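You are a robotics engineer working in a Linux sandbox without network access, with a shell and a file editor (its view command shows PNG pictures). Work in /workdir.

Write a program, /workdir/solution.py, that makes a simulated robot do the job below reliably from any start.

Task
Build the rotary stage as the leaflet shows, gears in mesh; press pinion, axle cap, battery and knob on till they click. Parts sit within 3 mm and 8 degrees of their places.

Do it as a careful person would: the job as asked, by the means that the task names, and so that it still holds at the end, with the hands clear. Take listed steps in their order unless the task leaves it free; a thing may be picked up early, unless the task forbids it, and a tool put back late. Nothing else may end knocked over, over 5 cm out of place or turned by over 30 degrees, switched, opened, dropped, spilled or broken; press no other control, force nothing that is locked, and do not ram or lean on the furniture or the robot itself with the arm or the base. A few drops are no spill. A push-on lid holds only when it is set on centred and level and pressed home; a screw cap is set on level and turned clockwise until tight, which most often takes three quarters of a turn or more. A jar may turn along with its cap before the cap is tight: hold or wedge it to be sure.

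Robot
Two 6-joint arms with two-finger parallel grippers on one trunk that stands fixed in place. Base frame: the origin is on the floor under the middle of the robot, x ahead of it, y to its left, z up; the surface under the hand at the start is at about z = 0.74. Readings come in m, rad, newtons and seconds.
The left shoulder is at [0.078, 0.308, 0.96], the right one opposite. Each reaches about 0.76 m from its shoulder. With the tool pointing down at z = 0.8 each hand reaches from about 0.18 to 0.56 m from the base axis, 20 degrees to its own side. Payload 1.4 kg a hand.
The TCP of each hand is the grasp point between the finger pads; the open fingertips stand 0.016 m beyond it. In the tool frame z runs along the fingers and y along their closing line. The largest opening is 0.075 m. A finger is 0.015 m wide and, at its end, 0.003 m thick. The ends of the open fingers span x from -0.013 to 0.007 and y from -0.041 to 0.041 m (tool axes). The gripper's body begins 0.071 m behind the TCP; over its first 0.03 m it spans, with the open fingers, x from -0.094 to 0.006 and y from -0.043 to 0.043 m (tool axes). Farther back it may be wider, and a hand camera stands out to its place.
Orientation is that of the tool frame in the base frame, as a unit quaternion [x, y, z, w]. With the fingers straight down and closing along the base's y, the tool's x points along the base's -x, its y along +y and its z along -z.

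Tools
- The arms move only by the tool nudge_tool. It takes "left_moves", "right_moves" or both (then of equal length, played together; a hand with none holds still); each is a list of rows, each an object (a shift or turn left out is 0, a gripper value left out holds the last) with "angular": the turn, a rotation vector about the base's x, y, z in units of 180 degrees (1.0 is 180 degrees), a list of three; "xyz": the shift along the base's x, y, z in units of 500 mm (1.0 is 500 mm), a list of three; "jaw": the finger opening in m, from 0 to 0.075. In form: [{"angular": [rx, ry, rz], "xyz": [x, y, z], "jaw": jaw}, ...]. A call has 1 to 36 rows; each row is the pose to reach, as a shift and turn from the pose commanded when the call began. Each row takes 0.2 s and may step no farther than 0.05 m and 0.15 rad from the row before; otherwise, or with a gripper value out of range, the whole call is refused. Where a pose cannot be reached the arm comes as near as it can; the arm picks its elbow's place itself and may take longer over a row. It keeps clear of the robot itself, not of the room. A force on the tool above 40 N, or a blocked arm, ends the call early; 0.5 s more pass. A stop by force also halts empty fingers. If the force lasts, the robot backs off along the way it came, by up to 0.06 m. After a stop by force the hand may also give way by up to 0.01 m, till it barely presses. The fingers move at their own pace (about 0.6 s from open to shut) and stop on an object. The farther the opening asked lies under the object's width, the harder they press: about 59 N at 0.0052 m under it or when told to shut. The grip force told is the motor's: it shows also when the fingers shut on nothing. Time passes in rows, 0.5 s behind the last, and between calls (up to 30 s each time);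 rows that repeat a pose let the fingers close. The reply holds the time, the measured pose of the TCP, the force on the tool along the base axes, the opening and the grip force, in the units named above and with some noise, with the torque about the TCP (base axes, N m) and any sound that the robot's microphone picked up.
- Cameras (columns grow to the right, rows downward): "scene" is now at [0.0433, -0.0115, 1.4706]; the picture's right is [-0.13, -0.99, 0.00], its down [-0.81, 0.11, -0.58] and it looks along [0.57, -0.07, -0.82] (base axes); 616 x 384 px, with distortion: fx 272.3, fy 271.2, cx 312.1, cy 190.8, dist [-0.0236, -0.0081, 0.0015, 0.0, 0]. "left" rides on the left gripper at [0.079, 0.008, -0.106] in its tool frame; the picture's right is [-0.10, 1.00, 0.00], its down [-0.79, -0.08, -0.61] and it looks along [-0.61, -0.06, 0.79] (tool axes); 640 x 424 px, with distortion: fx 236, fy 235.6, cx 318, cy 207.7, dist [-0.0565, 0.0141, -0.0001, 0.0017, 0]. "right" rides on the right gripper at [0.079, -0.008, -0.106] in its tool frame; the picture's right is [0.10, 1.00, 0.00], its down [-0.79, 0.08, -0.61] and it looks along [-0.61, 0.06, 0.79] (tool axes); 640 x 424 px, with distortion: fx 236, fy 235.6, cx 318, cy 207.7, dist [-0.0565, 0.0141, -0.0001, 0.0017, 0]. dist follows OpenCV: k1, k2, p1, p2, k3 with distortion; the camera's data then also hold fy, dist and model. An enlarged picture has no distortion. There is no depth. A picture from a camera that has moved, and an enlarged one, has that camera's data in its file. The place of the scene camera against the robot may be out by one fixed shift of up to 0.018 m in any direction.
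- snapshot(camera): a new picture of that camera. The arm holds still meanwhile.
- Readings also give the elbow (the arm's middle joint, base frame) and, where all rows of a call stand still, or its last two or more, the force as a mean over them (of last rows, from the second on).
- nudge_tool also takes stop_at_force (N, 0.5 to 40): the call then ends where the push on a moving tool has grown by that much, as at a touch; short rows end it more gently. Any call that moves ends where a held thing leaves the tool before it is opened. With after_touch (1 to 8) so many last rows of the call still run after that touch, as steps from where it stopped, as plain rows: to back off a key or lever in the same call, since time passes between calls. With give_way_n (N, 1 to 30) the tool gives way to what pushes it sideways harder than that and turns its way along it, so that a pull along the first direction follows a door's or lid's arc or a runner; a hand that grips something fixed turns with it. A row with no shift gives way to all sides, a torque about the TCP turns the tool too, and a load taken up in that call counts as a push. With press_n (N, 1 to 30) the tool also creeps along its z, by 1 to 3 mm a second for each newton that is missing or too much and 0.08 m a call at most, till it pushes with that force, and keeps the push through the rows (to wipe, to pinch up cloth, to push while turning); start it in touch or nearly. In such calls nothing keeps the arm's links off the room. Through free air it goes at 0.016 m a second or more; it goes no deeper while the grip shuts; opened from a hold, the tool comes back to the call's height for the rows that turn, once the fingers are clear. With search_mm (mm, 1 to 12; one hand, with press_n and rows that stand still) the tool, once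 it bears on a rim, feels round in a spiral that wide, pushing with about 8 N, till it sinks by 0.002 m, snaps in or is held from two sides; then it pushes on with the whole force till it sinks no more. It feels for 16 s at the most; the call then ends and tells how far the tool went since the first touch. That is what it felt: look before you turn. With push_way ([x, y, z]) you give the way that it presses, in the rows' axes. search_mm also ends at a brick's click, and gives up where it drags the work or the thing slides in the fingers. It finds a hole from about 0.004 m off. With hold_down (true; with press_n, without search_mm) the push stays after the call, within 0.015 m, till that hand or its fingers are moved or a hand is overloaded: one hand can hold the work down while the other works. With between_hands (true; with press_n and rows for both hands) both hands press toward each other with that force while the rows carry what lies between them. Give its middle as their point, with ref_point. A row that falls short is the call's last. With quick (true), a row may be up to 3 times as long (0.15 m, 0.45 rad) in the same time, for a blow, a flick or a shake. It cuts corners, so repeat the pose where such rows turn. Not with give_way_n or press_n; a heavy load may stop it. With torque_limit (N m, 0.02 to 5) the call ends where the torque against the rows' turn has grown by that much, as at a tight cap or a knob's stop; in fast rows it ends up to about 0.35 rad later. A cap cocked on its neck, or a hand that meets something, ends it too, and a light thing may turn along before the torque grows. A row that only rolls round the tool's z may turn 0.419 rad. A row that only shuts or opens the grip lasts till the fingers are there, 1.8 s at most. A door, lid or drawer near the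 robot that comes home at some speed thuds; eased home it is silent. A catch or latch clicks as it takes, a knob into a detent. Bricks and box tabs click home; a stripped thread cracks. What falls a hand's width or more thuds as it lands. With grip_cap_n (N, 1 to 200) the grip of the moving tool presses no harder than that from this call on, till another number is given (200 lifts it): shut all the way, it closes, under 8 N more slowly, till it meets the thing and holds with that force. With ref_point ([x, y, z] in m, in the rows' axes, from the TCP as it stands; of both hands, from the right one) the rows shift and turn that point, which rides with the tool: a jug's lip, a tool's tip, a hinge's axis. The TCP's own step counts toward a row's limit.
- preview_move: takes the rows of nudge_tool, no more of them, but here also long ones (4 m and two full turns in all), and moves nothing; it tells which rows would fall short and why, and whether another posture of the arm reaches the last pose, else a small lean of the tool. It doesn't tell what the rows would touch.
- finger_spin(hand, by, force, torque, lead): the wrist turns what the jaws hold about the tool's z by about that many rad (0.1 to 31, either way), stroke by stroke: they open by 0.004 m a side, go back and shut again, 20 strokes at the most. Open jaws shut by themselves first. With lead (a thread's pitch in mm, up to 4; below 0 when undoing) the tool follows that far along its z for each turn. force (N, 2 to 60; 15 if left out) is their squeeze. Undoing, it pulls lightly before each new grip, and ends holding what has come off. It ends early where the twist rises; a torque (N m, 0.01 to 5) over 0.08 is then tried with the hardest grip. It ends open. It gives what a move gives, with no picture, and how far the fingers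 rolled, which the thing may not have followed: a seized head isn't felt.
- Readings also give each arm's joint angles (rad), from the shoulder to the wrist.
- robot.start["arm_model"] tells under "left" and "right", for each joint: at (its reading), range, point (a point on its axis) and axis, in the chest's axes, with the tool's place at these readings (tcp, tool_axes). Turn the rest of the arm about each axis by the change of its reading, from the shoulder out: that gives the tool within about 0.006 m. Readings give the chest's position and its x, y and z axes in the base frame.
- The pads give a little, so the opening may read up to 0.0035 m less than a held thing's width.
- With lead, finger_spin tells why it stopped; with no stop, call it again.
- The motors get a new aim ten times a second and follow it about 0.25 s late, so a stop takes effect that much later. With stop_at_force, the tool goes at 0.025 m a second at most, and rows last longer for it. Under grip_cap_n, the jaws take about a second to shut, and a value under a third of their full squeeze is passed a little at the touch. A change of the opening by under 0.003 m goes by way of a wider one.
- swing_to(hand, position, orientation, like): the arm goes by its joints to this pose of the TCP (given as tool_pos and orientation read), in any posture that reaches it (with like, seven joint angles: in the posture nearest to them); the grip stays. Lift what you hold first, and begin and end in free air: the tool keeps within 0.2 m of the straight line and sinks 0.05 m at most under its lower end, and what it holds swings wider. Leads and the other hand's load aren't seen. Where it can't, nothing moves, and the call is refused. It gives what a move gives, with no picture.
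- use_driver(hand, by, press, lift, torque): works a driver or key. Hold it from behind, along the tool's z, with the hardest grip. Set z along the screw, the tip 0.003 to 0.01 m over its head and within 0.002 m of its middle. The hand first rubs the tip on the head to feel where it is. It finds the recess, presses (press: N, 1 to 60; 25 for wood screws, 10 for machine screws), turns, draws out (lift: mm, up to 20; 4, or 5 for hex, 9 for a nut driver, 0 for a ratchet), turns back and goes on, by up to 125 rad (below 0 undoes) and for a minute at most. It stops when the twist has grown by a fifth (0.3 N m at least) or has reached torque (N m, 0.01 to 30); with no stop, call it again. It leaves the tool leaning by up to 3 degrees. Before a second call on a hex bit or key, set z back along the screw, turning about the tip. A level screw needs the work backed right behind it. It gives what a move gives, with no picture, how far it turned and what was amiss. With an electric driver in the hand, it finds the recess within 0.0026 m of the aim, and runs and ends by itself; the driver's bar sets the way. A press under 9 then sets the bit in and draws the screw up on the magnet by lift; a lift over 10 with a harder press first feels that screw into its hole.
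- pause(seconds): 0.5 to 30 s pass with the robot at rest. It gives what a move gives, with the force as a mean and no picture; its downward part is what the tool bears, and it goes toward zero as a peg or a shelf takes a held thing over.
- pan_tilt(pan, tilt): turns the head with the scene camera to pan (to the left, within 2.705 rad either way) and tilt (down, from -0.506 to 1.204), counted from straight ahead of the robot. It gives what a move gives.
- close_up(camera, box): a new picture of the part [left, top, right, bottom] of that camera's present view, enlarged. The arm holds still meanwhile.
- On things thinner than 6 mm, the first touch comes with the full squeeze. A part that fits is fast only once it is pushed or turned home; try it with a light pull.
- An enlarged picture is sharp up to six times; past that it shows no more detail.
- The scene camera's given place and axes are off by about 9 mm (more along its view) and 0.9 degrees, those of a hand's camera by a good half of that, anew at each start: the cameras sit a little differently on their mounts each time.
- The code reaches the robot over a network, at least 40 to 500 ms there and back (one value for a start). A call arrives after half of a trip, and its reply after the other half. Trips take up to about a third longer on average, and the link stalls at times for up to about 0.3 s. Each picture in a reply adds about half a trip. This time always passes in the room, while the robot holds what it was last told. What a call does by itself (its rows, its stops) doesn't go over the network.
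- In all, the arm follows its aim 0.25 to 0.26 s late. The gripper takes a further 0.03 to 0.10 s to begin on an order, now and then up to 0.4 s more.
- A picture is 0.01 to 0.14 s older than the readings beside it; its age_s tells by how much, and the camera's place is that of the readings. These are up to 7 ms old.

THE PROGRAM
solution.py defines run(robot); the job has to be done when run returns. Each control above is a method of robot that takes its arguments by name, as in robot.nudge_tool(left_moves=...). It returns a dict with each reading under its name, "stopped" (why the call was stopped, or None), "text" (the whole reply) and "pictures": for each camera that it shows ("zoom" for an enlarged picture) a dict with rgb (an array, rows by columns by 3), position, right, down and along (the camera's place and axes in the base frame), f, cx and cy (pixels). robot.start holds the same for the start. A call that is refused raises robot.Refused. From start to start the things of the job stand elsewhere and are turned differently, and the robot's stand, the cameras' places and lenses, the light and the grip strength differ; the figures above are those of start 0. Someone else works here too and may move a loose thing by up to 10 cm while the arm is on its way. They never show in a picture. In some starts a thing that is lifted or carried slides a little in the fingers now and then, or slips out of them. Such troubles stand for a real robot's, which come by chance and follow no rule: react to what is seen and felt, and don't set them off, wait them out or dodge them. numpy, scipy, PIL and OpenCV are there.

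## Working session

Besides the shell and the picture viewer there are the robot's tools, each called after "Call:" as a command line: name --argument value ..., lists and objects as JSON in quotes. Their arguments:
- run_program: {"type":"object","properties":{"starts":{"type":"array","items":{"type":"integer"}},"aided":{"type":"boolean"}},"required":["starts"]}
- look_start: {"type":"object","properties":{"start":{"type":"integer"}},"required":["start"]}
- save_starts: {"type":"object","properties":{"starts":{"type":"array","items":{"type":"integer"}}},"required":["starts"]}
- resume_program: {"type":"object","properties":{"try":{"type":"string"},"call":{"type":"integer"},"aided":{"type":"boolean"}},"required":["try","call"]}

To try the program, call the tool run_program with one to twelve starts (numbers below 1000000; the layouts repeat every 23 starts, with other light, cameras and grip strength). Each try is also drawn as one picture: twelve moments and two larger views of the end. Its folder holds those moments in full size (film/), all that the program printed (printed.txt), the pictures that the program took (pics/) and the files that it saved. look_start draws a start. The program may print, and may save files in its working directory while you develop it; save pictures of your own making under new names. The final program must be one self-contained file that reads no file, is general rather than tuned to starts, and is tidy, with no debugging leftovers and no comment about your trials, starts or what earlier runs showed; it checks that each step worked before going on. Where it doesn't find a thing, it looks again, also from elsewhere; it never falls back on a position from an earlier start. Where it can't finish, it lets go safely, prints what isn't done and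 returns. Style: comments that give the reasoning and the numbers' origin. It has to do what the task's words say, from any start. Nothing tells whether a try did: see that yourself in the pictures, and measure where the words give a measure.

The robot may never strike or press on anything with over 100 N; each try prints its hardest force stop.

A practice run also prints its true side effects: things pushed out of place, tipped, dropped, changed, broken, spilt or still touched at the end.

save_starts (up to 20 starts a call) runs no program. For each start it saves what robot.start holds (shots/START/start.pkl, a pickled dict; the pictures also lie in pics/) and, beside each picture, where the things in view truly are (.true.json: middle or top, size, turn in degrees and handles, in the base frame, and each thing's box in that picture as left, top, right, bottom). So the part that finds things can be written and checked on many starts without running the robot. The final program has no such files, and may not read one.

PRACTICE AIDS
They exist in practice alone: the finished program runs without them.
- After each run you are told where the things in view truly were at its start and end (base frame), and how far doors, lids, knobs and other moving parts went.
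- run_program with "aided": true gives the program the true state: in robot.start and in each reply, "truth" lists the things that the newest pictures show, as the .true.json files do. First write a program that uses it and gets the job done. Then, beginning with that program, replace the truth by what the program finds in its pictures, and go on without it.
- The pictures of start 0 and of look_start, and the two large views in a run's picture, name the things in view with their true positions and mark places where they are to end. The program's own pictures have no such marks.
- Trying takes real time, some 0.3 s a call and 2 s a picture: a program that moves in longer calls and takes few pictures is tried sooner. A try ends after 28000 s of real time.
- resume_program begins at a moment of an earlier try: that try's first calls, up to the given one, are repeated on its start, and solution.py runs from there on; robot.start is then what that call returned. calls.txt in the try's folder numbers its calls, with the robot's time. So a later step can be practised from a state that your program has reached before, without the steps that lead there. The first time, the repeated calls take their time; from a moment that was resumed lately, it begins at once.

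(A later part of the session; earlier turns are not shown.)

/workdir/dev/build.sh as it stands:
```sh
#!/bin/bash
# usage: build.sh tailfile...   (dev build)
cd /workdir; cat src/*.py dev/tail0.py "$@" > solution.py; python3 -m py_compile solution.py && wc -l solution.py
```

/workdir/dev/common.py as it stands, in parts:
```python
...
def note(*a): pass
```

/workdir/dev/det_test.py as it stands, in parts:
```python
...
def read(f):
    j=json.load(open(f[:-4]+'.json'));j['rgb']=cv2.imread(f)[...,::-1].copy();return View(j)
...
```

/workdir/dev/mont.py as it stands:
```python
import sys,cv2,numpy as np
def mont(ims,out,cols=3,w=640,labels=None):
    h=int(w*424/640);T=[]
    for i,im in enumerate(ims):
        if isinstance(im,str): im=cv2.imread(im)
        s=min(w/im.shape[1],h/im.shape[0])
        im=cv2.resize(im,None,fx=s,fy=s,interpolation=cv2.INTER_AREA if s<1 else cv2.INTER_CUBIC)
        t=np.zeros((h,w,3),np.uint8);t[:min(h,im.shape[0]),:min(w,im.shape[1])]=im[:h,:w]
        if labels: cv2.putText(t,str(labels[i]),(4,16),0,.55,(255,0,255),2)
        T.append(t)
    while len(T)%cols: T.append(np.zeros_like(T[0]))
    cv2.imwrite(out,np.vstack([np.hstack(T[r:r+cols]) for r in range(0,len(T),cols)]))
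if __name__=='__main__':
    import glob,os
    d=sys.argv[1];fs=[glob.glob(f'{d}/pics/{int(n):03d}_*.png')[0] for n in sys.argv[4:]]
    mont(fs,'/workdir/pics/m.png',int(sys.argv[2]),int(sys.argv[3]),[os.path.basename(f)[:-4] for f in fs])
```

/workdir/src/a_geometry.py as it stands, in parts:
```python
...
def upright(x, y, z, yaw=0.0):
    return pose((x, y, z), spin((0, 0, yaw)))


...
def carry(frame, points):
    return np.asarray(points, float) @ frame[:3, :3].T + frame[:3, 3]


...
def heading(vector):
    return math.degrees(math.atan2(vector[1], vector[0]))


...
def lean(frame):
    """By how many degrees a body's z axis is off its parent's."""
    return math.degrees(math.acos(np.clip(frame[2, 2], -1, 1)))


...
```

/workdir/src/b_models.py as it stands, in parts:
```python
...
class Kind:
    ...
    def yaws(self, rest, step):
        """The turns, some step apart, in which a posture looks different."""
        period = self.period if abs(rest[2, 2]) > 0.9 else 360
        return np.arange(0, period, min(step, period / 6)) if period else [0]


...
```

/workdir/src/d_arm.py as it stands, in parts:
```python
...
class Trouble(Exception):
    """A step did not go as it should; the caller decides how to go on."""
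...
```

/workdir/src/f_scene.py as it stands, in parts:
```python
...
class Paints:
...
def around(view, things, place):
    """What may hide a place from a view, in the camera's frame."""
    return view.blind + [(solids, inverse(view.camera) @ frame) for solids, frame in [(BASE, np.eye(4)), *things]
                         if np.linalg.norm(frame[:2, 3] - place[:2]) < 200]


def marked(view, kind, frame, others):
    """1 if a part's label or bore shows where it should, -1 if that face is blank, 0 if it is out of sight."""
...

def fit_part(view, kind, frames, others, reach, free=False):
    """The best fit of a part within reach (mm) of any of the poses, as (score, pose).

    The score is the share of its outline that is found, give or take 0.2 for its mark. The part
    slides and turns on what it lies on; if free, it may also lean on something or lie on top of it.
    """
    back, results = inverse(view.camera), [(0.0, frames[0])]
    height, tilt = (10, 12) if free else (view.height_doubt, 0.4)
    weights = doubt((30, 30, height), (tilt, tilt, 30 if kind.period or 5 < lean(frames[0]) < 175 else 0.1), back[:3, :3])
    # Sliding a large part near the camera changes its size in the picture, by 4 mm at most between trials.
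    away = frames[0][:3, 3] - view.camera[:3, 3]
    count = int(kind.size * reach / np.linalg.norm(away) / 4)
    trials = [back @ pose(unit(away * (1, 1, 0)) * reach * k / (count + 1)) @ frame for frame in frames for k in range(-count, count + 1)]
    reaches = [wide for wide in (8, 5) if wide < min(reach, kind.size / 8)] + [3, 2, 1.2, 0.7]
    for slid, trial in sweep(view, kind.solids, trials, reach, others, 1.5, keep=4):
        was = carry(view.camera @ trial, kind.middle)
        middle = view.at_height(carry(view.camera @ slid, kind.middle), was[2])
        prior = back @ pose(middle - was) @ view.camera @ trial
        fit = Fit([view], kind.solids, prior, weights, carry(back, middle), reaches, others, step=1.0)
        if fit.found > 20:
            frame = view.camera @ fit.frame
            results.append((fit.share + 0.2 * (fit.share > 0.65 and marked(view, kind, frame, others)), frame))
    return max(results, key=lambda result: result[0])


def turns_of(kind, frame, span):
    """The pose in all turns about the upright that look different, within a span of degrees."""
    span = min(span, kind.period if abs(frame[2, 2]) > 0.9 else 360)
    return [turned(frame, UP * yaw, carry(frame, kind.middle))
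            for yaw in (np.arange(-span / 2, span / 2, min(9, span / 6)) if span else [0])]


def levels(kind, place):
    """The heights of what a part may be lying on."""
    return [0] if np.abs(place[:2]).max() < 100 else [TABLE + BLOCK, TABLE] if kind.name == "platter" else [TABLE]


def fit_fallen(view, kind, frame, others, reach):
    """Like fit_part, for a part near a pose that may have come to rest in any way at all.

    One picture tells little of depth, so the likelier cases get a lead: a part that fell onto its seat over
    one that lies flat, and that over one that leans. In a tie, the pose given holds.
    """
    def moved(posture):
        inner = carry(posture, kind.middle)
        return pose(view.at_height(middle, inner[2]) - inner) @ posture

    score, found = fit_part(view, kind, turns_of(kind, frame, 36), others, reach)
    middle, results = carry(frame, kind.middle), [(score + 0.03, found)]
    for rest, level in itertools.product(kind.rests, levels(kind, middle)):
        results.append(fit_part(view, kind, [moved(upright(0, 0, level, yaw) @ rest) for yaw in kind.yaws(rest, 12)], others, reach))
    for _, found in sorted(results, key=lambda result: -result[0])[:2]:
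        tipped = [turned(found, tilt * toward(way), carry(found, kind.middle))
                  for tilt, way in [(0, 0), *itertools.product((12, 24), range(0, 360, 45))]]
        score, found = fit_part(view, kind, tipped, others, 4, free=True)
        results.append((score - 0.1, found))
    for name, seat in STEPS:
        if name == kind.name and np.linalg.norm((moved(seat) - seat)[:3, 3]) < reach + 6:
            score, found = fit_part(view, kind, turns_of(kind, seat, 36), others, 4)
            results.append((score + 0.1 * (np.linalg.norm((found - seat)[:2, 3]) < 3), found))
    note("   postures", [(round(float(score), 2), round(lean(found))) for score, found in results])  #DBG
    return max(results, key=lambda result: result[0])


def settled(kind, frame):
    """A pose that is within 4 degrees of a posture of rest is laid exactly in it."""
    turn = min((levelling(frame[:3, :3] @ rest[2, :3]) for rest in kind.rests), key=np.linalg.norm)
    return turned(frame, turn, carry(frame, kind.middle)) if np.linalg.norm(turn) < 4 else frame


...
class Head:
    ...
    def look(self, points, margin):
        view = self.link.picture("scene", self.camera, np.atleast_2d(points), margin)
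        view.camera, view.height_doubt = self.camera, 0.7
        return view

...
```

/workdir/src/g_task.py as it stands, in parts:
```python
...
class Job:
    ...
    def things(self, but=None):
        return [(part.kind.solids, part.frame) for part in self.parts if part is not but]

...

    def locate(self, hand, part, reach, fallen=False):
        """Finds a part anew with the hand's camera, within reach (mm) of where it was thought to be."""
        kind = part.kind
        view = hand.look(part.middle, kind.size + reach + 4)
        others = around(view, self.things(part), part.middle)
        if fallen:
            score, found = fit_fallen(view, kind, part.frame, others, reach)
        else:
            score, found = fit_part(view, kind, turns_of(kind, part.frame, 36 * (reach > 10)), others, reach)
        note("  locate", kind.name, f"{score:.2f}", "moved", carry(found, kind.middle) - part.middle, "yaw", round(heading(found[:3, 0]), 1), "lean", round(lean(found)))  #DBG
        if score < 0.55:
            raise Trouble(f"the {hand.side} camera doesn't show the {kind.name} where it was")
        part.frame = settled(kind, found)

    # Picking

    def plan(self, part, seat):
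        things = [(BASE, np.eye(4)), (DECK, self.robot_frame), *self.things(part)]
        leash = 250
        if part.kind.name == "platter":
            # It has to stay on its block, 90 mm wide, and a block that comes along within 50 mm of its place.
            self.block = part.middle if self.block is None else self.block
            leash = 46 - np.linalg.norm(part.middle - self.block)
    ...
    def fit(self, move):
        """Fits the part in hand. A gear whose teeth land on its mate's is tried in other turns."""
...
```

```bash
cd /workdir; cat dev/tail0.py dev/tail_drag.py dev/show.py dev/common.py
```

```text
# ---- development only
import pickle, traceback, time
np.set_printoptions(precision=1, suppress=True, linewidth=200)
NAMES={'roller post':'post','brass bush':'bush','gear motor':'motor','yellow idler gear':'idler','blue drive gear':'gear','stage platter':'platter','red pinion':'pinion','axle cap':'cap','stage battery':'battery','speed knob':'knob'}
DEV=dict(n=0,log=[],truth={},notes=open('notes.txt','w'),W=None,reply=None)
def note(*a):
    if a!=('',): print(f"[{DEV['n']}]",*a,file=DEV['notes'],flush=True)
def extra(r):
    keys=('t:','left_','right_','chest','head pan','left joints','right joints','stops so far','truth')
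    return ' / '.join(l for l in r['text'].split('\n') if l and not l.startswith(keys))[:200]
def true_of(name,at):
    c=[t for t in DEV.get('seen',[]) if NAMES.get(t['name'])==name]
    if c and DEV['W'] is not None:
        return min(c,key=lambda t:np.linalg.norm(carry(DEV['W'],1e3*np.array(t['centre']))-at))
def truth_note(job,part,now):
    t=true_of(part.kind.name,now[:3,3])
    if t:
        p=carry(DEV['W'],1e3*np.array(t['centre']));p[2]=1e3*t['foot_top_z'][0]-752+9*(part.kind.name=='platter')
        note('      truth-est',p-now[:3,3],'tilt',t['tilt'],'yaw',round(wrap(t['yaw']+heading(DEV['W'][:3,0])),1))
def survey_note(job):
    now=[(p.kind.name,p.frame) for p in job.parts if not p.seated];old=DEV.get('old')
    for n,f in now:
        if old is None or min([np.linalg.norm(f[:3,3]-g[:3,3]) for m,g in old if m==n],default=99)>8: note('  survey',n,f[:3,3],'yaw',round(heading(f[:3,0])),'lean',round(lean(f)))
    DEV['old']=now;dump()
class Spy:
    def __init__(s,robot): s.robot=robot;s.start=robot.start;s.Refused=robot.Refused;DEV['log'].append(('start',{},s.slim(robot.start)))
    def slim(s,r): return {k:({c:{a:b for a,b in p.items() if a!='rgb'} for c,p in v.items()} if k=='pictures' else v) for k,v in r.items() if k!='text'}
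    def __getattr__(s,name):
        def call(**k):
            if DEV['n']>DEV.get('cap',800): raise RuntimeError('call cap')
            r=getattr(s.robot,name)(**k);DEV['n']+=1;DEV['log'].append((name,k,s.slim(r)))
            if r.get('pictures') and 'truth' in r: DEV['seen']=r['truth']
            if r.get('heard') or r.get('stopped') or any('out of reach' in key for key in r): note('   !!',name,extra(r))
            return r
        return call
def spy(robot):
    for t in robot.start.get('truth',[]):
        if t['name']=='stage base': DEV['W']=inverse(upright(t['centre'][0]*1e3,t['centre'][1]*1e3,752,t['yaw']))
    return Spy(robot)
_fit=Fit.__init__
def _keep(self,views,solids,prior,weights,pivot,reaches,others=(),begin=None,step=1.5):
    _fit(self,views,solids,prior,weights,pivot,reaches,others,begin,step)
    if hasattr(self,'marks'):
        DEV.setdefault('fits',[]).append(dict(n=getattr(views[0],'n',DEV['n']),frame=self.frame,prior=prior,share=self.share,found=self.found,pts=carry(self.frame,self.marks[:,:3]).astype(np.float32),good=self.good,kind=next((k for k,v in SHAPES.items() if v is solids),'base' if solids is BASE else 'other')))
Fit.__init__=_keep
_view=View.__init__
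def _v(self,p):
    for v in DEV.get('live',[]): DEV['cams'][v.n]=v.camera
    _view(self,p);self.n=DEV['n'];DEV['live']=DEV.get('live',[])[-4:]+[self];DEV.setdefault('cams',{})[self.n]=self.camera
View.__init__=_v
def dump(): pickle.dump(dict(log=DEV['log'],fits=DEV.get('fits',[]),cams={**DEV.get('cams',{}),**{v.n:v.camera for v in DEV.get('live',[])}},W=DEV['W']),open('log.pkl','wb'))
_run=run
def run(robot):
    try: _run(robot)
    except Exception:
        note(traceback.format_exc());print(traceback.format_exc()[-600:])
    dump()
def _run(robot):
    robot=spy(robot);job=Job(robot);job.survey()
    for name,seat in STEPS:
        if name not in ('platter','battery','pinion','gear'): continue
        for k in range(4):
            try:
                if not job.loose(name): break
                part=job.loose(name)[0];move=job.plan(part,seat)
                if move.width and not k: break
                move=job.approach(part,seat,move)
                if move.width:
                    job.pick(part,move);job.set_down(move.hand,part.frame);job.survey();break
                job.drag(part,move)
            except Trouble as t:
                note('TROUBLE',t,extra(job.link.reply));job.failed += [(h,h.tool) for h in job.hands if h not in job.parked];job.empty_hands()
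            job.survey()
"""show.py RUN cols width n... : pictures of calls with the best fit drawn (green good, red not)"""
from common import *
def load(run):
    d=glob.glob(f'/workdir/runs/{run}*')[0];L=pickle.load(open(d+'/log.pkl','rb'))
    files=[f for f in sorted(glob.glob(d+'/pics/*.png'),key=lambda f:int(os.path.basename(f).split('_')[0])) if '/000_' not in f]
    it=iter(files);FILES[d]={n:[next(it,None) for c in r['pictures']] for n,(name,k,r) in enumerate(L['log']) if n and r.get('pictures')}
    return d,L
FILES={}
def view_of(d,n):
    f=FILES[d][n][0];j=json.load(open(f[:-4]+'.json'));j['rgb']=cv2.imread(f)[...,::-1].copy();return j
def overlay(d,L,n,gamma=.8,scale=2):
    j=view_of(d,n);v=View(j);im=cv2.resize((255*(j['rgb'][...,::-1]/255.)**gamma).astype(np.uint8),None,fx=scale,fy=scale,interpolation=cv2.INTER_CUBIC)
    F=[f for f in L['fits'] if f['n']==n];txt=str(n)
    for kind in {f['kind'] for f in F}:
        f=max([f for f in F if f['kind']==kind],key=lambda f:f['share']);txt+=f" {kind} {f['share']:.2f}"
        for p,g in zip(v.pixels(f['pts']),f['good']): cv2.circle(im,tuple(np.round((p+.5)*scale-.5).astype(int)),2,(0,255,0) if g else (255,0,255),-1)
    cv2.putText(im,txt,(8,40),0,1.4,(0,0,255),3);return im
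if __name__=='__main__':
    d,L=load(sys.argv[1]);mont([overlay(d,L,int(n)) for n in sys.argv[4:]],'/workdir/pics/m.png',int(sys.argv[2]),int(sys.argv[3]))
import sys,glob,pickle,json,os
src=''.join(open(f).read() for f in sorted(glob.glob('/workdir/src/*.py')))
exec(compile(src,'src_all','exec'))
sys.path.insert(0,'/workdir/dev')
from mont import mont
np.set_printoptions(precision=2,suppress=True,linewidth=190)
def draw(view,items,scale=1,others=()):
    im=cv2.resize(view.rgb[...,::-1].astype(np.uint8),None,fx=scale,fy=scale,interpolation=cv2.INTER_CUBIC)
    for solids,frame,col in items:
        e=Edges(view,solids,frame,others,step=.7)
        for p in e.pixels: cv2.circle(im,tuple(np.round((p+.5)*scale-.5).astype(int)),0,col,-1)
    return im
DEV={}
def note(*a): pass
```

```bash
cd /workdir; ls runs/015_start46 runs/015_start46/pics; cat runs/015_start46/printed.txt | head -30; cat runs/013_start46/notes.txt | cut -c1-230 | head -50; sed -n 1,25p runs/013_start46/calls.txt | cut -c1-150
```

```text
runs/015_start46:
calls.txt
film
film.png
pics
printed.txt
solution.py

runs/015_start46/pics:
023_zoom.json
023_zoom.png
025_zoom.json
025_zoom.png
027_zoom.json
027_zoom.png
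37.4 [0.7206, 0.0156, 0.7998] [  27.6   83.9    0.    29.2   17.8   94.  -102.8] [0.3, -1.0, 1.3]
[0.6918 0.1081 0.8931] [ 0.2014 -0.6961 -0.6892] 222.6 320.4 206.9 0.04
38.5 [0.7196, 0.0161, 0.7972] [  27.6   83.9    0.    29.5   17.8   94.  -102.8] [0.3, -0.5, 0.7]
[0.6913 0.1083 0.8911] [ 0.198  -0.6942 -0.692 ] 222.6 320.4 206.9 0.039
39.7 [0.7195, 0.0162, 0.7971] [  27.6   83.9    0.    29.5   17.8   94.  -102.9] [1.2, -0.9, 0.2]
[0.6913 0.1083 0.8909] [ 0.1979 -0.6941 -0.6922] 222.6 320.4 206.9 0.028
40.8 [0.7195, 0.0163, 0.7969] [  27.6   83.9    0.    29.5   17.8   94.  -102.9] [1.2, -0.2, 1.3]
[4] base [0.46, 0.47, 0.96, 0.45]
[8]   survey platter [-267.7   85.1    8.6] yaw 24 lean 0
[8]   survey gear [237.3 103.1 -12.2] yaw 3 lean 0
[8]   survey battery [291.9 -10.5 -12.2] yaw 115 lean 0
[8]   survey idler [282.6 214.7 -11.8] yaw -10 lean 0
[8]   survey pinion [174.3  10.2 -12. ] yaw -14 lean 0
[8]   survey post [-345.  -126.7  -12.4] yaw 0 lean 0
[8]   survey post [-301.2  -71.3  -12.4] yaw 0 lean 0
[8]   survey post [ -87.  -157.3  -12.3] yaw 0 lean 0
[8]   survey knob [ 208.9 -124.3  -12.2] yaw 0 lean 0
[8]   survey bush [-140.2 -135.8  -12.3] yaw 0 lean 0
[8]   survey cap [ 117.2 -157.5  -12.2] yaw 0 lean 0
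[8]   survey motor [-55.4 194.3 -11.6] yaw -12 lean 0
[8] platter left tilt 54 width 0 cost 8.1 goal [ 15.1 -37.   -0. ] lean 0 angles [ -27.3   82.6   27.9   15.6    3.3 -102.6]
[16] left taught 3 [ -4.3 -17.4  -8.8  -0.5  -0.3  -1.4  -4.4  -0.4   0.6   0.    0.2   0.1   0.1   0.    0.    0.   -0.2  -0.1] mount [-5.7  1.7 -0.5]
[18]   locate platter 0.10 moved [  7.1 -31.   -6.2] yaw 24.3 lean 0
[18] TROUBLE the left camera doesn't show the platter where it was 
[25] platter right tilt 54 width 0 cost 12.3 goal [ 13.9 -37.5  -0. ] lean 0 angles [ 29.   88.2  16.3  21.6  -3.2 102.6]
[32] right taught 3 [-15.8  10.6  -3.5   0.2   0.8   0.5   1.1   0.3   1.1   0.   -0.1   0.1  -0.    0.    0.    0.1  -0.4  -0.1] mount [-0.2 -0.9 -2.2]
[35]   locate platter 0.92 moved [-1.8 -8.4  6.4] yaw 24.3 lean 1
[37]   locate platter 0.91 moved [ 0.5 -0.4 -0. ] yaw 24.3 lean 1
[39]   locate platter 0.91 moved [-0.2  0.2  0.2] yaw 24.2 lean 1
[39]   miss [ 1.  -0.8 -0.6] push 0.9
[48]   touched [-3.7 -2.8  4.8] [-7.   3.5 -2. ]
[49]   dragged [6.  1.2 5.8] [-14.8  14.1  -4.4]
[58] platter right tilt 54 width 0 cost 7.8 goal [ 14.2 -37.4  -0. ] lean 0 angles [  21.5   77.    38.     9.1    2.7 -104. ]
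[61]   locate platter 0.93 moved [-1.5 -4.6  6.3] yaw 26.5 lean 1
[63]   locate platter 0.92 moved [-0.1 -2.  -0. ] yaw 26.7 lean 2
[65]   locate platter 0.90 moved [-0.2 -0.4  1.5] yaw 26.8 lean 2
[65]   miss [-0.6 -0.7  3.6] push -2.3
[67]   locate platter 0.92 moved [-0.1  1.1  0.2] yaw 26.7 lean 2
[67]   miss [ 1.1 -0.2 -0.2] push -2.7
[76]   touched [-5.3 -2.6  5.2] [-5.1  0.8 -2.3]
[77]   dragged [ 0.8 -1.9  6.1] [-14.4   8.8  -4.7]
[87] platter right tilt 54 width 0 cost 7.6 goal [ 14.3 -37.4  -0. ] lean 0 angles [ 30.   76.7  38.6   8.8  -4.1 101.1]
[90]   locate platter 0.95 moved [-0.5 -5.8  6.3] yaw 27.2 lean 1
[92]   locate platter 0.89 moved [ 0.3 -0.6  0. ] yaw 27.2 lean 1
[94]   locate platter 0.90 moved [-0.8 -1.8  1.4] yaw 27.4 lean 2
[94]   miss [-0.7 -2.3  2.5] push -0.6
[96]   locate platter 0.91 moved [-0.5 -0.6  0.1] yaw 27.4 lean 2
[96]   miss [-0.3 -0.7  0. ] push -2.6
[106]   touched [-4.9 -2.2  4.9] [-6.6  3.  -3.2]
[107]   dragged [-1.  -3.3  8.2] [-13.2  12.   -6.3]
1 3.2 s nudge_tool
2 6.8 s nudge_tool
3 6.8 s close_up
4 7.2 s close_up
5 8.4 s close_up
6 8.5 s close_up
7 8.6 s close_up
8 8.7 s close_up
9 21.6 s nudge_tool
10 23.8 s nudge_tool
11 23.8 s close_up
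12 24.2 s close_up
13 29.0 s nudge_tool
14 29.1 s close_up
15 33.0 s nudge_tool
16 33.1 s close_up
17 37.4 s nudge_tool
18 37.4 s close_up
19 42.5 s nudge_tool
20 46.1 s nudge_tool
21 46.1 s close_up
22 46.3 s close_up
23 46.4 s close_up
24 46.5 s close_up
25 46.6 s close_up
```

```bash
cd /workdir; python3 - <<'E'
import cv2,glob,numpy as np
fs=sorted(glob.glob('runs/015_start46/pics/*.png'))
ims=[cv2.imread(f) for f in fs]
print([i.shape for i in ims])
f18=[f for f in sorted(glob.glob('runs/013_start46/pics/*.png'))]
print([f.split('/')[-1] for f in f18[:20]])
E
cd dev; python3 show.py 013_start46 2 640 18 35; cp ../pics/m.png ../pics/m1.png; python3 - <<'E'
import cv2,glob,numpy as np
a=cv2.imread('/workdir/pics/m1.png');fs=sorted(glob.glob('/workdir/runs/015_start46/pics/*.png'))
b=np.hstack([cv2.resize(cv2.imread(f),(640,424)) for f in fs[:2]])
a=cv2.resize(a,(b.shape[1],int(a.shape[0]*b.shape[1]/a.shape[1])))
cv2.imwrite('/workdir/pics/m.png',np.vstack([a,b]))
E
```

```text
[(422, 640, 3), (422, 640, 3), (422, 640, 3)]
['000_left.png', '000_right.png', '000_scene.png', '004_zoom.png', '005_zoom.png', '006_zoom.png', '007_zoom.png', '008_zoom.png', '009_zoom.png', '013_zoom.png', '014_zoom.png', '017_zoom.png', '019_zoom.png', '022_zoom.png', '026_zoom.png', '027_zoom.png', '028_zoom.png', '029_zoom.png', '030_zoom.png', '033_zoom.png']
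```

View /workdir/pics/m.png

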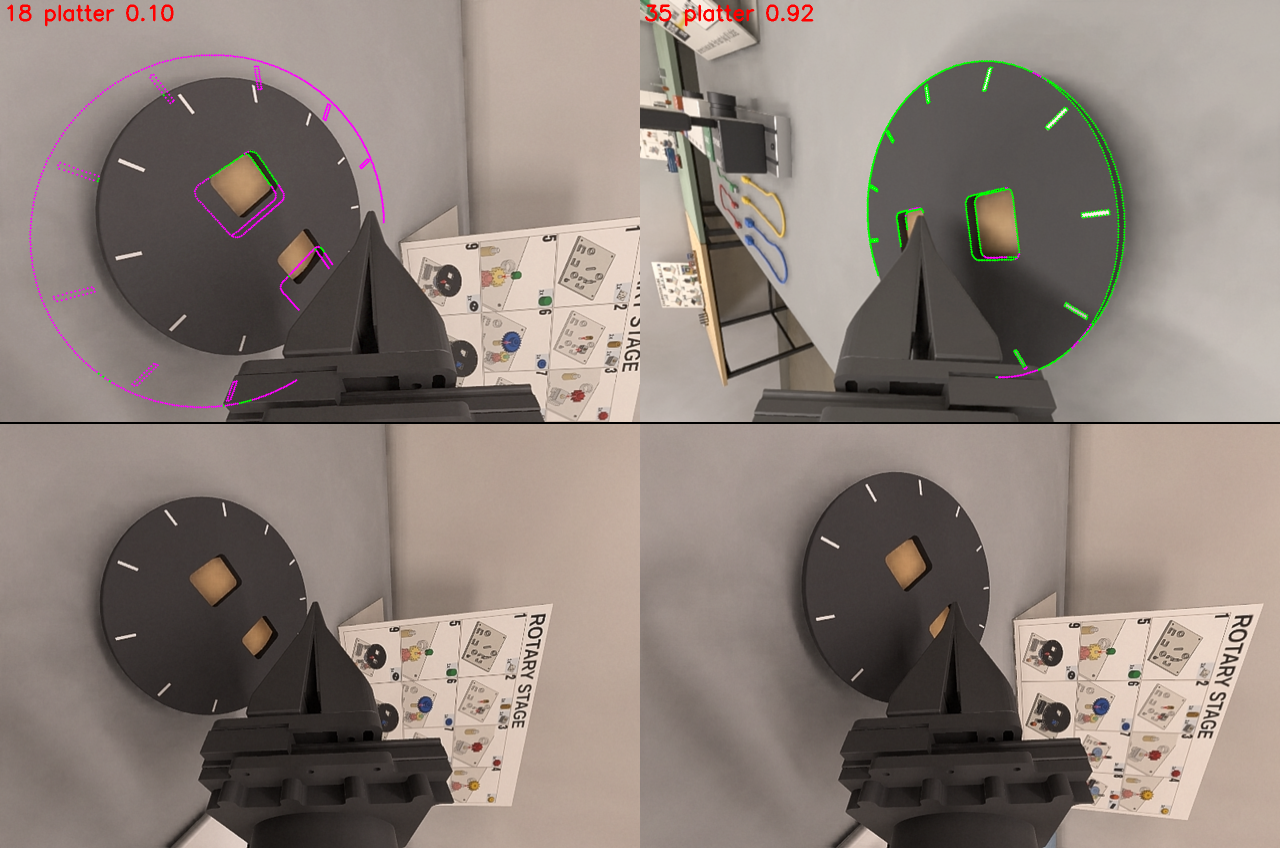

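```bash
cd /workdir; python3 - <<'E'
import re
p='src/f_scene.py';s=open(p).read()
s=s.replace('''def fit_part(view, kind, frames, others, reach, free=False):
    """The best fit of a part within reach (mm) of any of the poses, as (score, pose).

    The score is the share of its outline that is found, give or take 0.2 for its mark. The part
    slides and turns on what it lies on; if free, it may also lean on something or lie on top of it.
    """''','''def fit_part(view, kind, frames, others, reach, mark=0.0, free=False):
    """The best fit of a part within reach (mm) of any of the poses, as (score, pose).

    The score is the share of its outline that is found, give or take mark for its label or bore. The part
    slides and turns on what it lies on; if free, it may also lean on something or lie on top of it.
    """''')
s=s.replace("results.append((fit.share + 0.2 * (fit.share > 0.65 and marked(view, kind, frame, others)), frame))",
"results.append((fit.share + (mark and fit.share > 0.65 and mark * marked(view, kind, frame, others)), frame))")
s=s.replace('''    score, found = fit_part(view, kind, turns_of(kind, frame, 36), others, reach)
    middle, results = carry(frame, kind.middle), [(score + 0.03, found)]
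    for rest, level in itertools.product(kind.rests, levels(kind, middle)):
        results.append(fit_part(view, kind, [moved(upright(0, 0, level, yaw) @ rest) for yaw in kind.yaws(rest, 12)], others, reach))
''','''    def fit_among(frames, within, free=False):
        return fit_part(view, kind, frames, others, within, 0.2, free)

    score, found = fit_among(turns_of(kind, frame, 36), reach)
    middle, results = carry(frame, kind.middle), [(score + 0.03, found)]
    for rest, level in itertools.product(kind.rests, levels(kind, middle)):
        results.append(fit_among([moved(upright(0, 0, level, yaw) @ rest) for yaw in kind.yaws(rest, 12)], reach))
''')
s=s.replace("score, found = fit_part(view, kind, tipped, others, 4, free=True)","score, found = fit_among(tipped, 4, free=True)")
s=s.replace("score, found = fit_part(view, kind, turns_of(kind, seat, 36), others, 4)","score, found = fit_among(turns_of(kind, seat, 36), 4)")
open(p,'w').write(s)
p='src/g_task.py';s=open(p).read()
old=s[s.index('    def locate(self'):s.index('    # Picking')]
new='''    def locate(self, hand, part, reach, fallen=False):
        """Finds a part anew with the hand's camera, within reach (mm) of where it was thought to be."""
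        kind = part.kind
        for wait in (0, 0.8):
            if wait:
                self.link.act("pause", seconds=wait)  # a soft arm may still have been swinging
            view = hand.look(part.middle, kind.size + reach + 4)
            others = around(view, self.things(part), part.middle)
            if fallen:
                score, found = fit_fallen(view, kind, part.frame, others, reach)
            else:
                score, found = fit_part(view, kind, turns_of(kind, part.frame, 36 * (reach > 10)), others, reach)
            note("  locate", kind.name, f"{score:.2f}", "moved", carry(found, kind.middle) - part.middle, "yaw", round(heading(found[:3, 0]), 1), "lean", round(lean(found)))  #DBG
            if score > 0.55:
                part.frame = settled(kind, found)
                return
        raise Trouble(f"the {hand.side} camera doesn't show the {kind.name} where it was")

'''
s=s.replace(old,new)
open(p,'w').write(s)
E
dev/build.sh dev/tail_drag.py
```

```text
1865 solution.py
```

Call:
run_program --starts '[69,79,74,81]' --aided true

```text
start 69: the program ran to its end; ended at 152 s after 89 calls; force stops 0; side effects: none; picture: runs/016_start69/film.png
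truly, at the start (base frame, m): roller post middle [0.63, 0.14, 0.764], turned -64.0 degrees; roller post middle [0.622, 0.21, 0.764], turned -38.0 degrees; roller post middle [0.418, 0.05, 0.764], turned 88.0 degrees; brass bush middle [0.471, 0.072, 0.752], turned -160.0 degrees; gear motor middle [0.645, -0.221, 0.756], turned 33.0 degrees; yellow idler gear middle [0.42, -0.473, 0.745], turned -40.0 degrees; blue drive gear middle [0.373, -0.362, 0.752], turned -147.0 degrees; stage platter middle [0.718, 0.006, 0.759], turned -111.0 degrees; red pinion middle [0.352, -0.252, 0.749], turned -120.0 degrees; axle cap middle [0.274, -0.094, 0.746], turned -44.0 degrees; stage battery middle [0.255, -0.32, 0.752], turned -20.0 degrees; speed knob middle [0.233, -0.182, 0.748], turned -50.0 degrees; stage base middle [0.469, -0.122, 0.767], turned -135.0 degrees
truly, at the end (base frame, m): roller post middle [0.63, 0.14, 0.764], turned -64.0 degrees; roller post middle [0.622, 0.21, 0.764], turned -38.0 degrees; roller post middle [0.418, 0.05, 0.764], turned 88.0 degrees; brass bush middle [0.471, 0.072, 0.752], turned -160.0 degrees; gear motor middle [0.645, -0.221, 0.756], turned 33.0 degrees; yellow idler gear middle [0.42, -0.473, 0.745], turned -40.0 degrees; blue drive gear middle [0.373, -0.362, 0.752], turned -147.0 degrees; stage platter middle [0.679, 0.018, 0.759], turned -117.0 degrees; red pinion middle [0.352, -0.252, 0.749], turned -120.0 degrees; axle cap middle [0.274, -0.094, 0.746], turned -44.0 degrees; stage battery middle [0.255, -0.32, 0.752], turned -20.0 degrees; speed knob middle [0.233, -0.182, 0.748], turned -50.0 degrees; gelatin box middle [0.016, -0.716, 0.755], turned -127.0 degrees; bouillon box middle [-0.058, -0.642, 0.756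], turned -141.0 degrees; beech test block middle [-0.129, -0.571, 0.757], turned -130.0 degrees

start 79: the program ran to its end; ended at 163 s after 85 calls; force stops 0; side effects: none; picture: runs/016_start79/film.png
truly, at the start (base frame, m): roller post middle [0.497, 0.069, 0.764], turned -47.0 degrees; roller post middle [0.593, 0.077, 0.764], turned 13.0 degrees; roller post middle [0.69, 0.203, 0.764], turned -129.0 degrees; brass bush middle [0.634, 0.185, 0.752], turned -118.0 degrees; gear motor middle [0.223, -0.328, 0.756], turned -138.0 degrees; yellow idler gear middle [0.355, -0.205, 0.745], turned 168.0 degrees; blue drive gear middle [0.55, -0.392, 0.752], turned -24.0 degrees; stage platter middle [0.751, 0.025, 0.759], turned -126.0 degrees; red pinion middle [0.453, 0.003, 0.749], turned -86.0 degrees; axle cap middle [0.302, -0.233, 0.746], turned -122.0 degrees; stage battery middle [0.342, -0.449, 0.752], turned -141.0 degrees; speed knob middle [0.428, -0.24, 0.748], turned -93.0 degrees; stage base middle [0.539, -0.122, 0.767], turned -135.0 degrees
truly, at the end (base frame, m): roller post middle [0.497, 0.069, 0.764], turned -47.0 degrees; roller post middle [0.592, 0.077, 0.764], turned 11.0 degrees; roller post middle [0.69, 0.203, 0.764], turned -129.0 degrees; brass bush middle [0.634, 0.185, 0.752], turned -118.0 degrees; gear motor middle [0.223, -0.328, 0.756], turned -138.0 degrees; yellow idler gear middle [0.355, -0.205, 0.745], turned 168.0 degrees; blue drive gear middle [0.55, -0.392, 0.752], turned -24.0 degrees; stage platter middle [0.709, 0.04, 0.759], turned -126.0 degrees; red pinion middle [0.453, 0.003, 0.749], turned -86.0 degrees; axle cap middle [0.302, -0.233, 0.746], turned -122.0 degrees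; stage battery middle [0.342, -0.449, 0.752], turned -141.0 degrees; speed knob middle [0.428, -0.24, 0.748], turned -93.0 degrees; gelatin box middle [0.087, -0.716, 0.755], turned -127.0 degrees; bouillon box middle [0.013, -0.642, 0.756], turned -141.0 degrees; beech test block middle [-0.058, -0.571, 0.757], turned -130.0 degrees

start 74: the program ran to its end; ended at 70 s after 45 calls; force stops 0; side effects: none; picture: runs/016_start74/film.png
truly, at the start (base frame, m): roller post middle [0.433, 0.255, 0.764], turned 151.0 degrees; roller post middle [0.436, 0.399, 0.764], turned 91.0 degrees; roller post middle [0.389, 0.183, 0.764], turned -22.0 degrees; brass bush middle [0.393, 0.299, 0.752], turned 139.0 degrees; gear motor middle [0.348, -0.08, 0.756], turned 18.0 degrees; yellow idler gear middle [0.669, -0.199, 0.745], turned -54.0 degrees; blue drive gear middle [0.5, -0.316, 0.752], turned 162.0 degrees; stage platter middle [0.585, 0.275, 0.759], turned -77.0 degrees; red pinion middle [0.397, -0.16, 0.749], turned -106.0 degrees; axle cap middle [0.642, -0.253, 0.746], turned -75.0 degrees; stage battery middle [0.747, -0.264, 0.752], turned 60.0 degrees; speed knob middle [0.587, -0.166, 0.748], turned 141.0 degrees; stage base middle [0.518, 0.045, 0.767], turned -90.0 degrees; platter rest middle [0.585, 0.275, 0.75], turned -87.0 degrees; beech test block middle [0.413, -0.695, 0.757], turned -85.0 degrees; bouillon box middle [0.513, -0.695, 0.756], turned -96.0 degrees
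truly, at the end (base frame, m): roller post middle [0.433, 0.255, 0.764], turned 151.0 degrees; roller post middle [0.436, 0.399, 0.764], turned 91.0 degrees; roller post middle [0.389, 0.183, 0.764], turned -22.0 degrees; brass bush middle [0.393, 0.299, 0.752], turned 139.0 degrees; gear motor middle [0.348, -0.08, 0.756], turned 18.0 degrees; yellow idler gear middle [0.669, -0.199, 0.745], turned -54.0 degrees; blue drive gear middle [0.5, -0.316, 0.752], turned 162.0 degrees; stage platter middle [0.585, 0.275, 0.759], turned -77.0 degrees; red pinion middle [0.397, -0.16, 0.749], turned -106.0 degrees; axle cap middle [0.642, -0.253, 0.746], turned -75.0 degrees; stage battery middle [0.751, -0.264, 0.752], turned 59.0 degrees; speed knob middle [0.587, -0.166, 0.748], turned 141.0 degrees; beech test block middle [0.413, -0.695, 0.757], turned -85.0 degrees; bouillon box middle [0.513, -0.695, 0.756], turned -96.0 degrees
truly, parts that move: brown carton left wall turns from 90 (shut) to 0 (open) degrees: 2 at the start, 2 to 2 on the way, 2 at the end

start 81: the program ran to its end; ended at 121 s after 67 calls; force stops 0; side effects: none; picture: runs/016_start81/film.png
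truly, at the start (base frame, m): roller post middle [0.313, 0.013, 0.764], turned -169.0 degrees; roller post middle [0.259, 0.094, 0.764], turned 124.0 degrees; roller post middle [0.341, -0.024, 0.764], turned 58.0 degrees; brass bush middle [0.491, 0.22, 0.752], turned 81.0 degrees; gear motor middle [0.604, -0.089, 0.756], turned -99.0 degrees; yellow idler gear middle [0.713, -0.204, 0.745], turned 106.0 degrees; blue drive gear middle [0.714, -0.007, 0.752], turned 10.0 degrees; stage platter middle [0.346, 0.259, 0.759], turned -36.0 degrees; red pinion middle [0.51, -0.173, 0.749], turned 17.0 degrees; axle cap middle [0.402, -0.101, 0.746], turned 24.0 degrees; stage battery middle [0.575, -0.273, 0.752], turned -22.0 degrees; speed knob middle [0.542, -0.12, 0.748], turned 83.0 degrees; platter rest middle [0.346, 0.259, 0.75], turned -46.0 degrees; stage base middle [0.476, 0.045, 0.767], turned -45.0 degrees
truly, at the end (base frame, m): roller post middle [0.313, 0.013, 0.764], turned -169.0 degrees; roller post middle [0.259, 0.094, 0.764], turned 124.0 degrees; roller post middle [0.341, -0.024, 0.764], turned 58.0 degrees; brass bush middle [0.491, 0.22, 0.752], turned 81.0 degrees; gear motor middle [0.604, -0.089, 0.756], turned -99.0 degrees; yellow idler gear middle [0.713, -0.204, 0.745], turned 106.0 degrees; blue drive gear middle [0.658, 0.05, 0.752], turned 17.0 degrees; stage platter middle [0.346, 0.259, 0.759], turned -36.0 degrees; red pinion middle [0.51, -0.173, 0.749], turned 17.0 degrees; axle cap middle [0.402, -0.101, 0.746], turned 24.0 degrees; stage battery middle [0.575, -0.273, 0.752], turned -22.0 degrees; speed knob middle [0.542, -0.12, 0.748], turned 83.0 degrees; platter rest middle [0.346, 0.259, 0.75], turned -46.0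 degrees
```

```bash
cd /workdir; for s in 69 79 74 81; do echo == $s; grep -v "survey\|taught" runs/016_start$s/notes.txt | cut -c1-200; done
```

```text
== 69
[4] base [0.47, 0.48, 0.97, 0.46]
[8] platter right tilt 45 width 0 cost 6.6 goal [ 18.1 -38.4   0. ] 2 angles [ 26.4  72.9  42.3  19.7  -1.4 103.6]
[18]   locate platter 0.92 moved [-1.1 -9.7  4.7] yaw 24.2 lean 1
[20]   locate platter 0.93 moved [1.1 1.2 0.2] yaw 24.1 lean 1
[22]   locate platter 0.94 moved [-0.2  1.1  1.8] yaw 24.0 lean 1
[22]   miss [-1.8  1.1  5.5] push -1.9
[24]   locate platter 0.93 moved [ 0.1  0.6 -0.2] yaw 24.0 lean 1
[24]   miss [ 1.1  0.3 -1. ] push -1.5
[33]   touched [-5.5 -2.5  4.2] [-5.3  0.8 -0.6]
[34]   dragged [ 5.5 -0.3  5.8] [-11.5   6.2  -3.1]
[42] platter left tilt 53 width 34.2 cost 1.9 goal [ 0.  0. 48.] lean 0 angles [-25.3  72.5  39.2  15.3  -2.5  -1.9]
[52]   locate platter 0.78 moved [ 0.1 14.2 -7.1] yaw 18.0 lean 1
[54]   locate platter 0.62 moved [-0.3  3.6  3.6] yaw 7.4 lean 1
[54] TROUBLE the left arm doesn't reach that far 
[61] platter left tilt 56 width 34.2 cost 5.1 goal [ 0.  0. 48.] lean 0 angles [-23.1  75.2  33.4  20.3  -3.   -3.6]
[64]   locate platter 0.72 moved [ 0.2  6.9 -4.7] yaw 18.2 lean 1
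[66]   locate platter 0.62 moved [-0.3  1.2 -0. ] yaw 18.8 lean 1
[68]   locate platter 0.00 moved [0. 0. 0.] yaw 18.8 lean 0
[70]   locate platter 0.00 moved [0. 0. 0.] yaw 18.8 lean 0
[70] TROUBLE the left camera doesn't show the platter where it was 
[77] platter left tilt 56 width 34.2 cost 7.1 goal [ 0.  0. 48.] lean 0 angles [-23.1  75.2  33.4  20.3  -3.   -3.6]
[80]   locate platter 0.34 moved [ 3.7 -2.5 -4.6] yaw 0.7 lean 1
[82]   locate platter 0.30 moved [ 13.2 -15.    1. ] yaw 15.1 lean 2
[82] TROUBLE the left camera doesn't show the platter where it was 
== 79
[4] base [0.42, 0.43, 0.96, 0.41]
[8] platter left tilt 52 width 0 cost 7.3 goal [ 18.9 -40.9   0. ] 3 angles [ -20.9   74.6   36.1   19.9  -18.9 -105.5]
[18]   locate platter 0.96 moved [ 4.2  6.1 -2.2] yaw 9.2 lean 0
[20]   locate platter 0.97 moved [2.7 2.2 0.6] yaw 8.9 lean 0
[20] TROUBLE the left arm doesn't reach that far 
[27] platter left tilt 58 width 0 cost 10.6 goal [ 18.9 -40.9   0. ] 3 angles [-20.5  84.2  25.9  13.4   0.6  91.1]
[30]   locate platter 0.90 moved [-1.9  5.5 -1.5] yaw 9.4 lean 1
[32]   locate platter 0.74 moved [-0.2  1.5  0.5] yaw 9.5 lean 1
[34]   locate platter 0.73 moved [-0.1  0.4  1.2] yaw 9.5 lean 0
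[34]   miss [-1.   0.6  4.1] push 0.2
[36]   locate platter 0.73 moved [-0.2  0.1  0.2] yaw 9.5 lean 0
[36]   miss [0.4 0.8 0.9] push -1.5
[47]   touched [-2.1  1.1  5.3] [-1.2  3.3 -3.1]
[48]   dragged [-0.7  0.2  8.9] [-4.9  9.7 -8.1]
[56] platter left tilt 56 width 34.2 cost 3.5 goal [ 0.  0. 48.] lean 0 angles [-18.2  75.6  32.5  18.7 -14.6  -9.5]
[59]   locate platter 0.70 moved [ 1.9  7.  -0. ] yaw 9.0 lean 0
[61]   locate platter 0.65 moved [1.8 2.5 0.3] yaw 8.8 lean 0
[63]   locate platter 0.66 moved [0.4 0.2 0.1] yaw 9.2 lean 0
[63]   miss [-0.6  0.2 -1.5] push 1.2
[64]   gripped 33.0 49.2
[68]   load 0.66 slid [ 1.2 -0.1  0.3] turn [ 0.   0.3 -0.2]
== 74
[4] base [0.47, 0.46, 0.48, 0.98]
[8] battery right tilt 45 width 0 cost 8.6 goal [  4.4 -74.9   0. ] 5 angles [  6.4  74.   37.9  23.2  -2.2 102.8]
[19]   locate battery 1.00 moved [  0.7  -5.5 -22.1] yaw 149.2 lean 2
[21]   locate battery 0.00 moved [0. 0. 0.] yaw 149.1 lean 0
[23]   locate battery 0.15 moved [-3.7  9.6 -0.5] yaw 148.9 lean 0
[23] TROUBLE the right camera doesn't show the battery where it was 
[30] TROUBLE no hand can get at the battery 
[35] TROUBLE no hand can get at the battery 
[40] TROUBLE no hand can get at the battery 
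== 81
[4] base [0.45, 0.44, 0.45, 0.93]
[8] gear left tilt 52 width 0 cost 6.8 goal [-80.7   3.4   0. ] 5 angles [-21.2  79.6  36.2  12.3  -3.3 102.4]
[19]   locate gear 0.93 moved [-0.5 -1.3  1.6] yaw -5.5 lean 1
[21]   locate gear 0.95 moved [ 0.4 -1.   0.1] yaw -5.6 lean 1
[23]   locate gear 0.96 moved [ 0.6 -1.8  0.2] yaw -5.7 lean 1
[23]   miss [ 2.5  2.  -1.1] push 0.8
[30]   touched [0.5 0.6 4.3] [5.8 4.4 5.3]
[32]   dragged [ 3.1 -2.   7.5] [10.6  7.   0.9]
[40] gear left tilt 46 width 32 cost 1.5 goal [ 0.  0. 24.] lean 0 angles [-18.4  70.9  37.8  29.  -17.6 -17.4]
[43]   locate gear 0.98 moved [ 2.4 -3.5  3. ] yaw 1.6 lean 0
[45]   locate gear 0.97 moved [ 0.  -0.8  0.2] yaw 1.6 lean 0
[47]   locate gear 0.95 moved [ 0.3 -1.6 -0.1] yaw 1.6 lean 0
[47]   miss [-1.3 -0.7 -0.6] push 1.6
[48]   gripped 29.9 55.9
[51]   load 0.96 slid [-0.7 -0.3  0.2] turn [ 0.1 -0.4 -0.2]
```

```bash
cd /workdir/dev; python3 show.py 016_start69 3 520 52 54 64 66 68 80; cp ../pics/m.png ../pics/m1.png; python3 show.py 016_start74 3 520 19 21 23; grep taught ../runs/016_start{69,74}/notes.txt
```

```text
../runs/016_start69/notes.txt:[15] right taught 3 [ 9.   0.8 -5.4 -0.6  0.1  0.9  1.3  0.3  2.   0.  -0.1  0.1 -0.1  0.   0.  -0.1 -0.1 -0. ] mount [-4.8  1.7 -1.7]
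../runs/016_start69/notes.txt:[50] left taught 3 [ 16.6 -21.5  -9.2  -1.3  -0.2  -0.8  -4.5  -0.4   1.3   0.    0.1   0.1   0.1   0.    0.   -0.2  -0.4  -0.1] mount [2.9 6.6 0.4]
../runs/016_start74/notes.txt:[16] right taught 3 [  0.2 -31.9  -1.2   0.3  -1.1  -1.4  -2.9  -0.4  -2.6   0.    0.1   0.    0.1   0.    0.   -0.4  -0.1   0. ] mount [-6.2 -0.6 -1.7]
```

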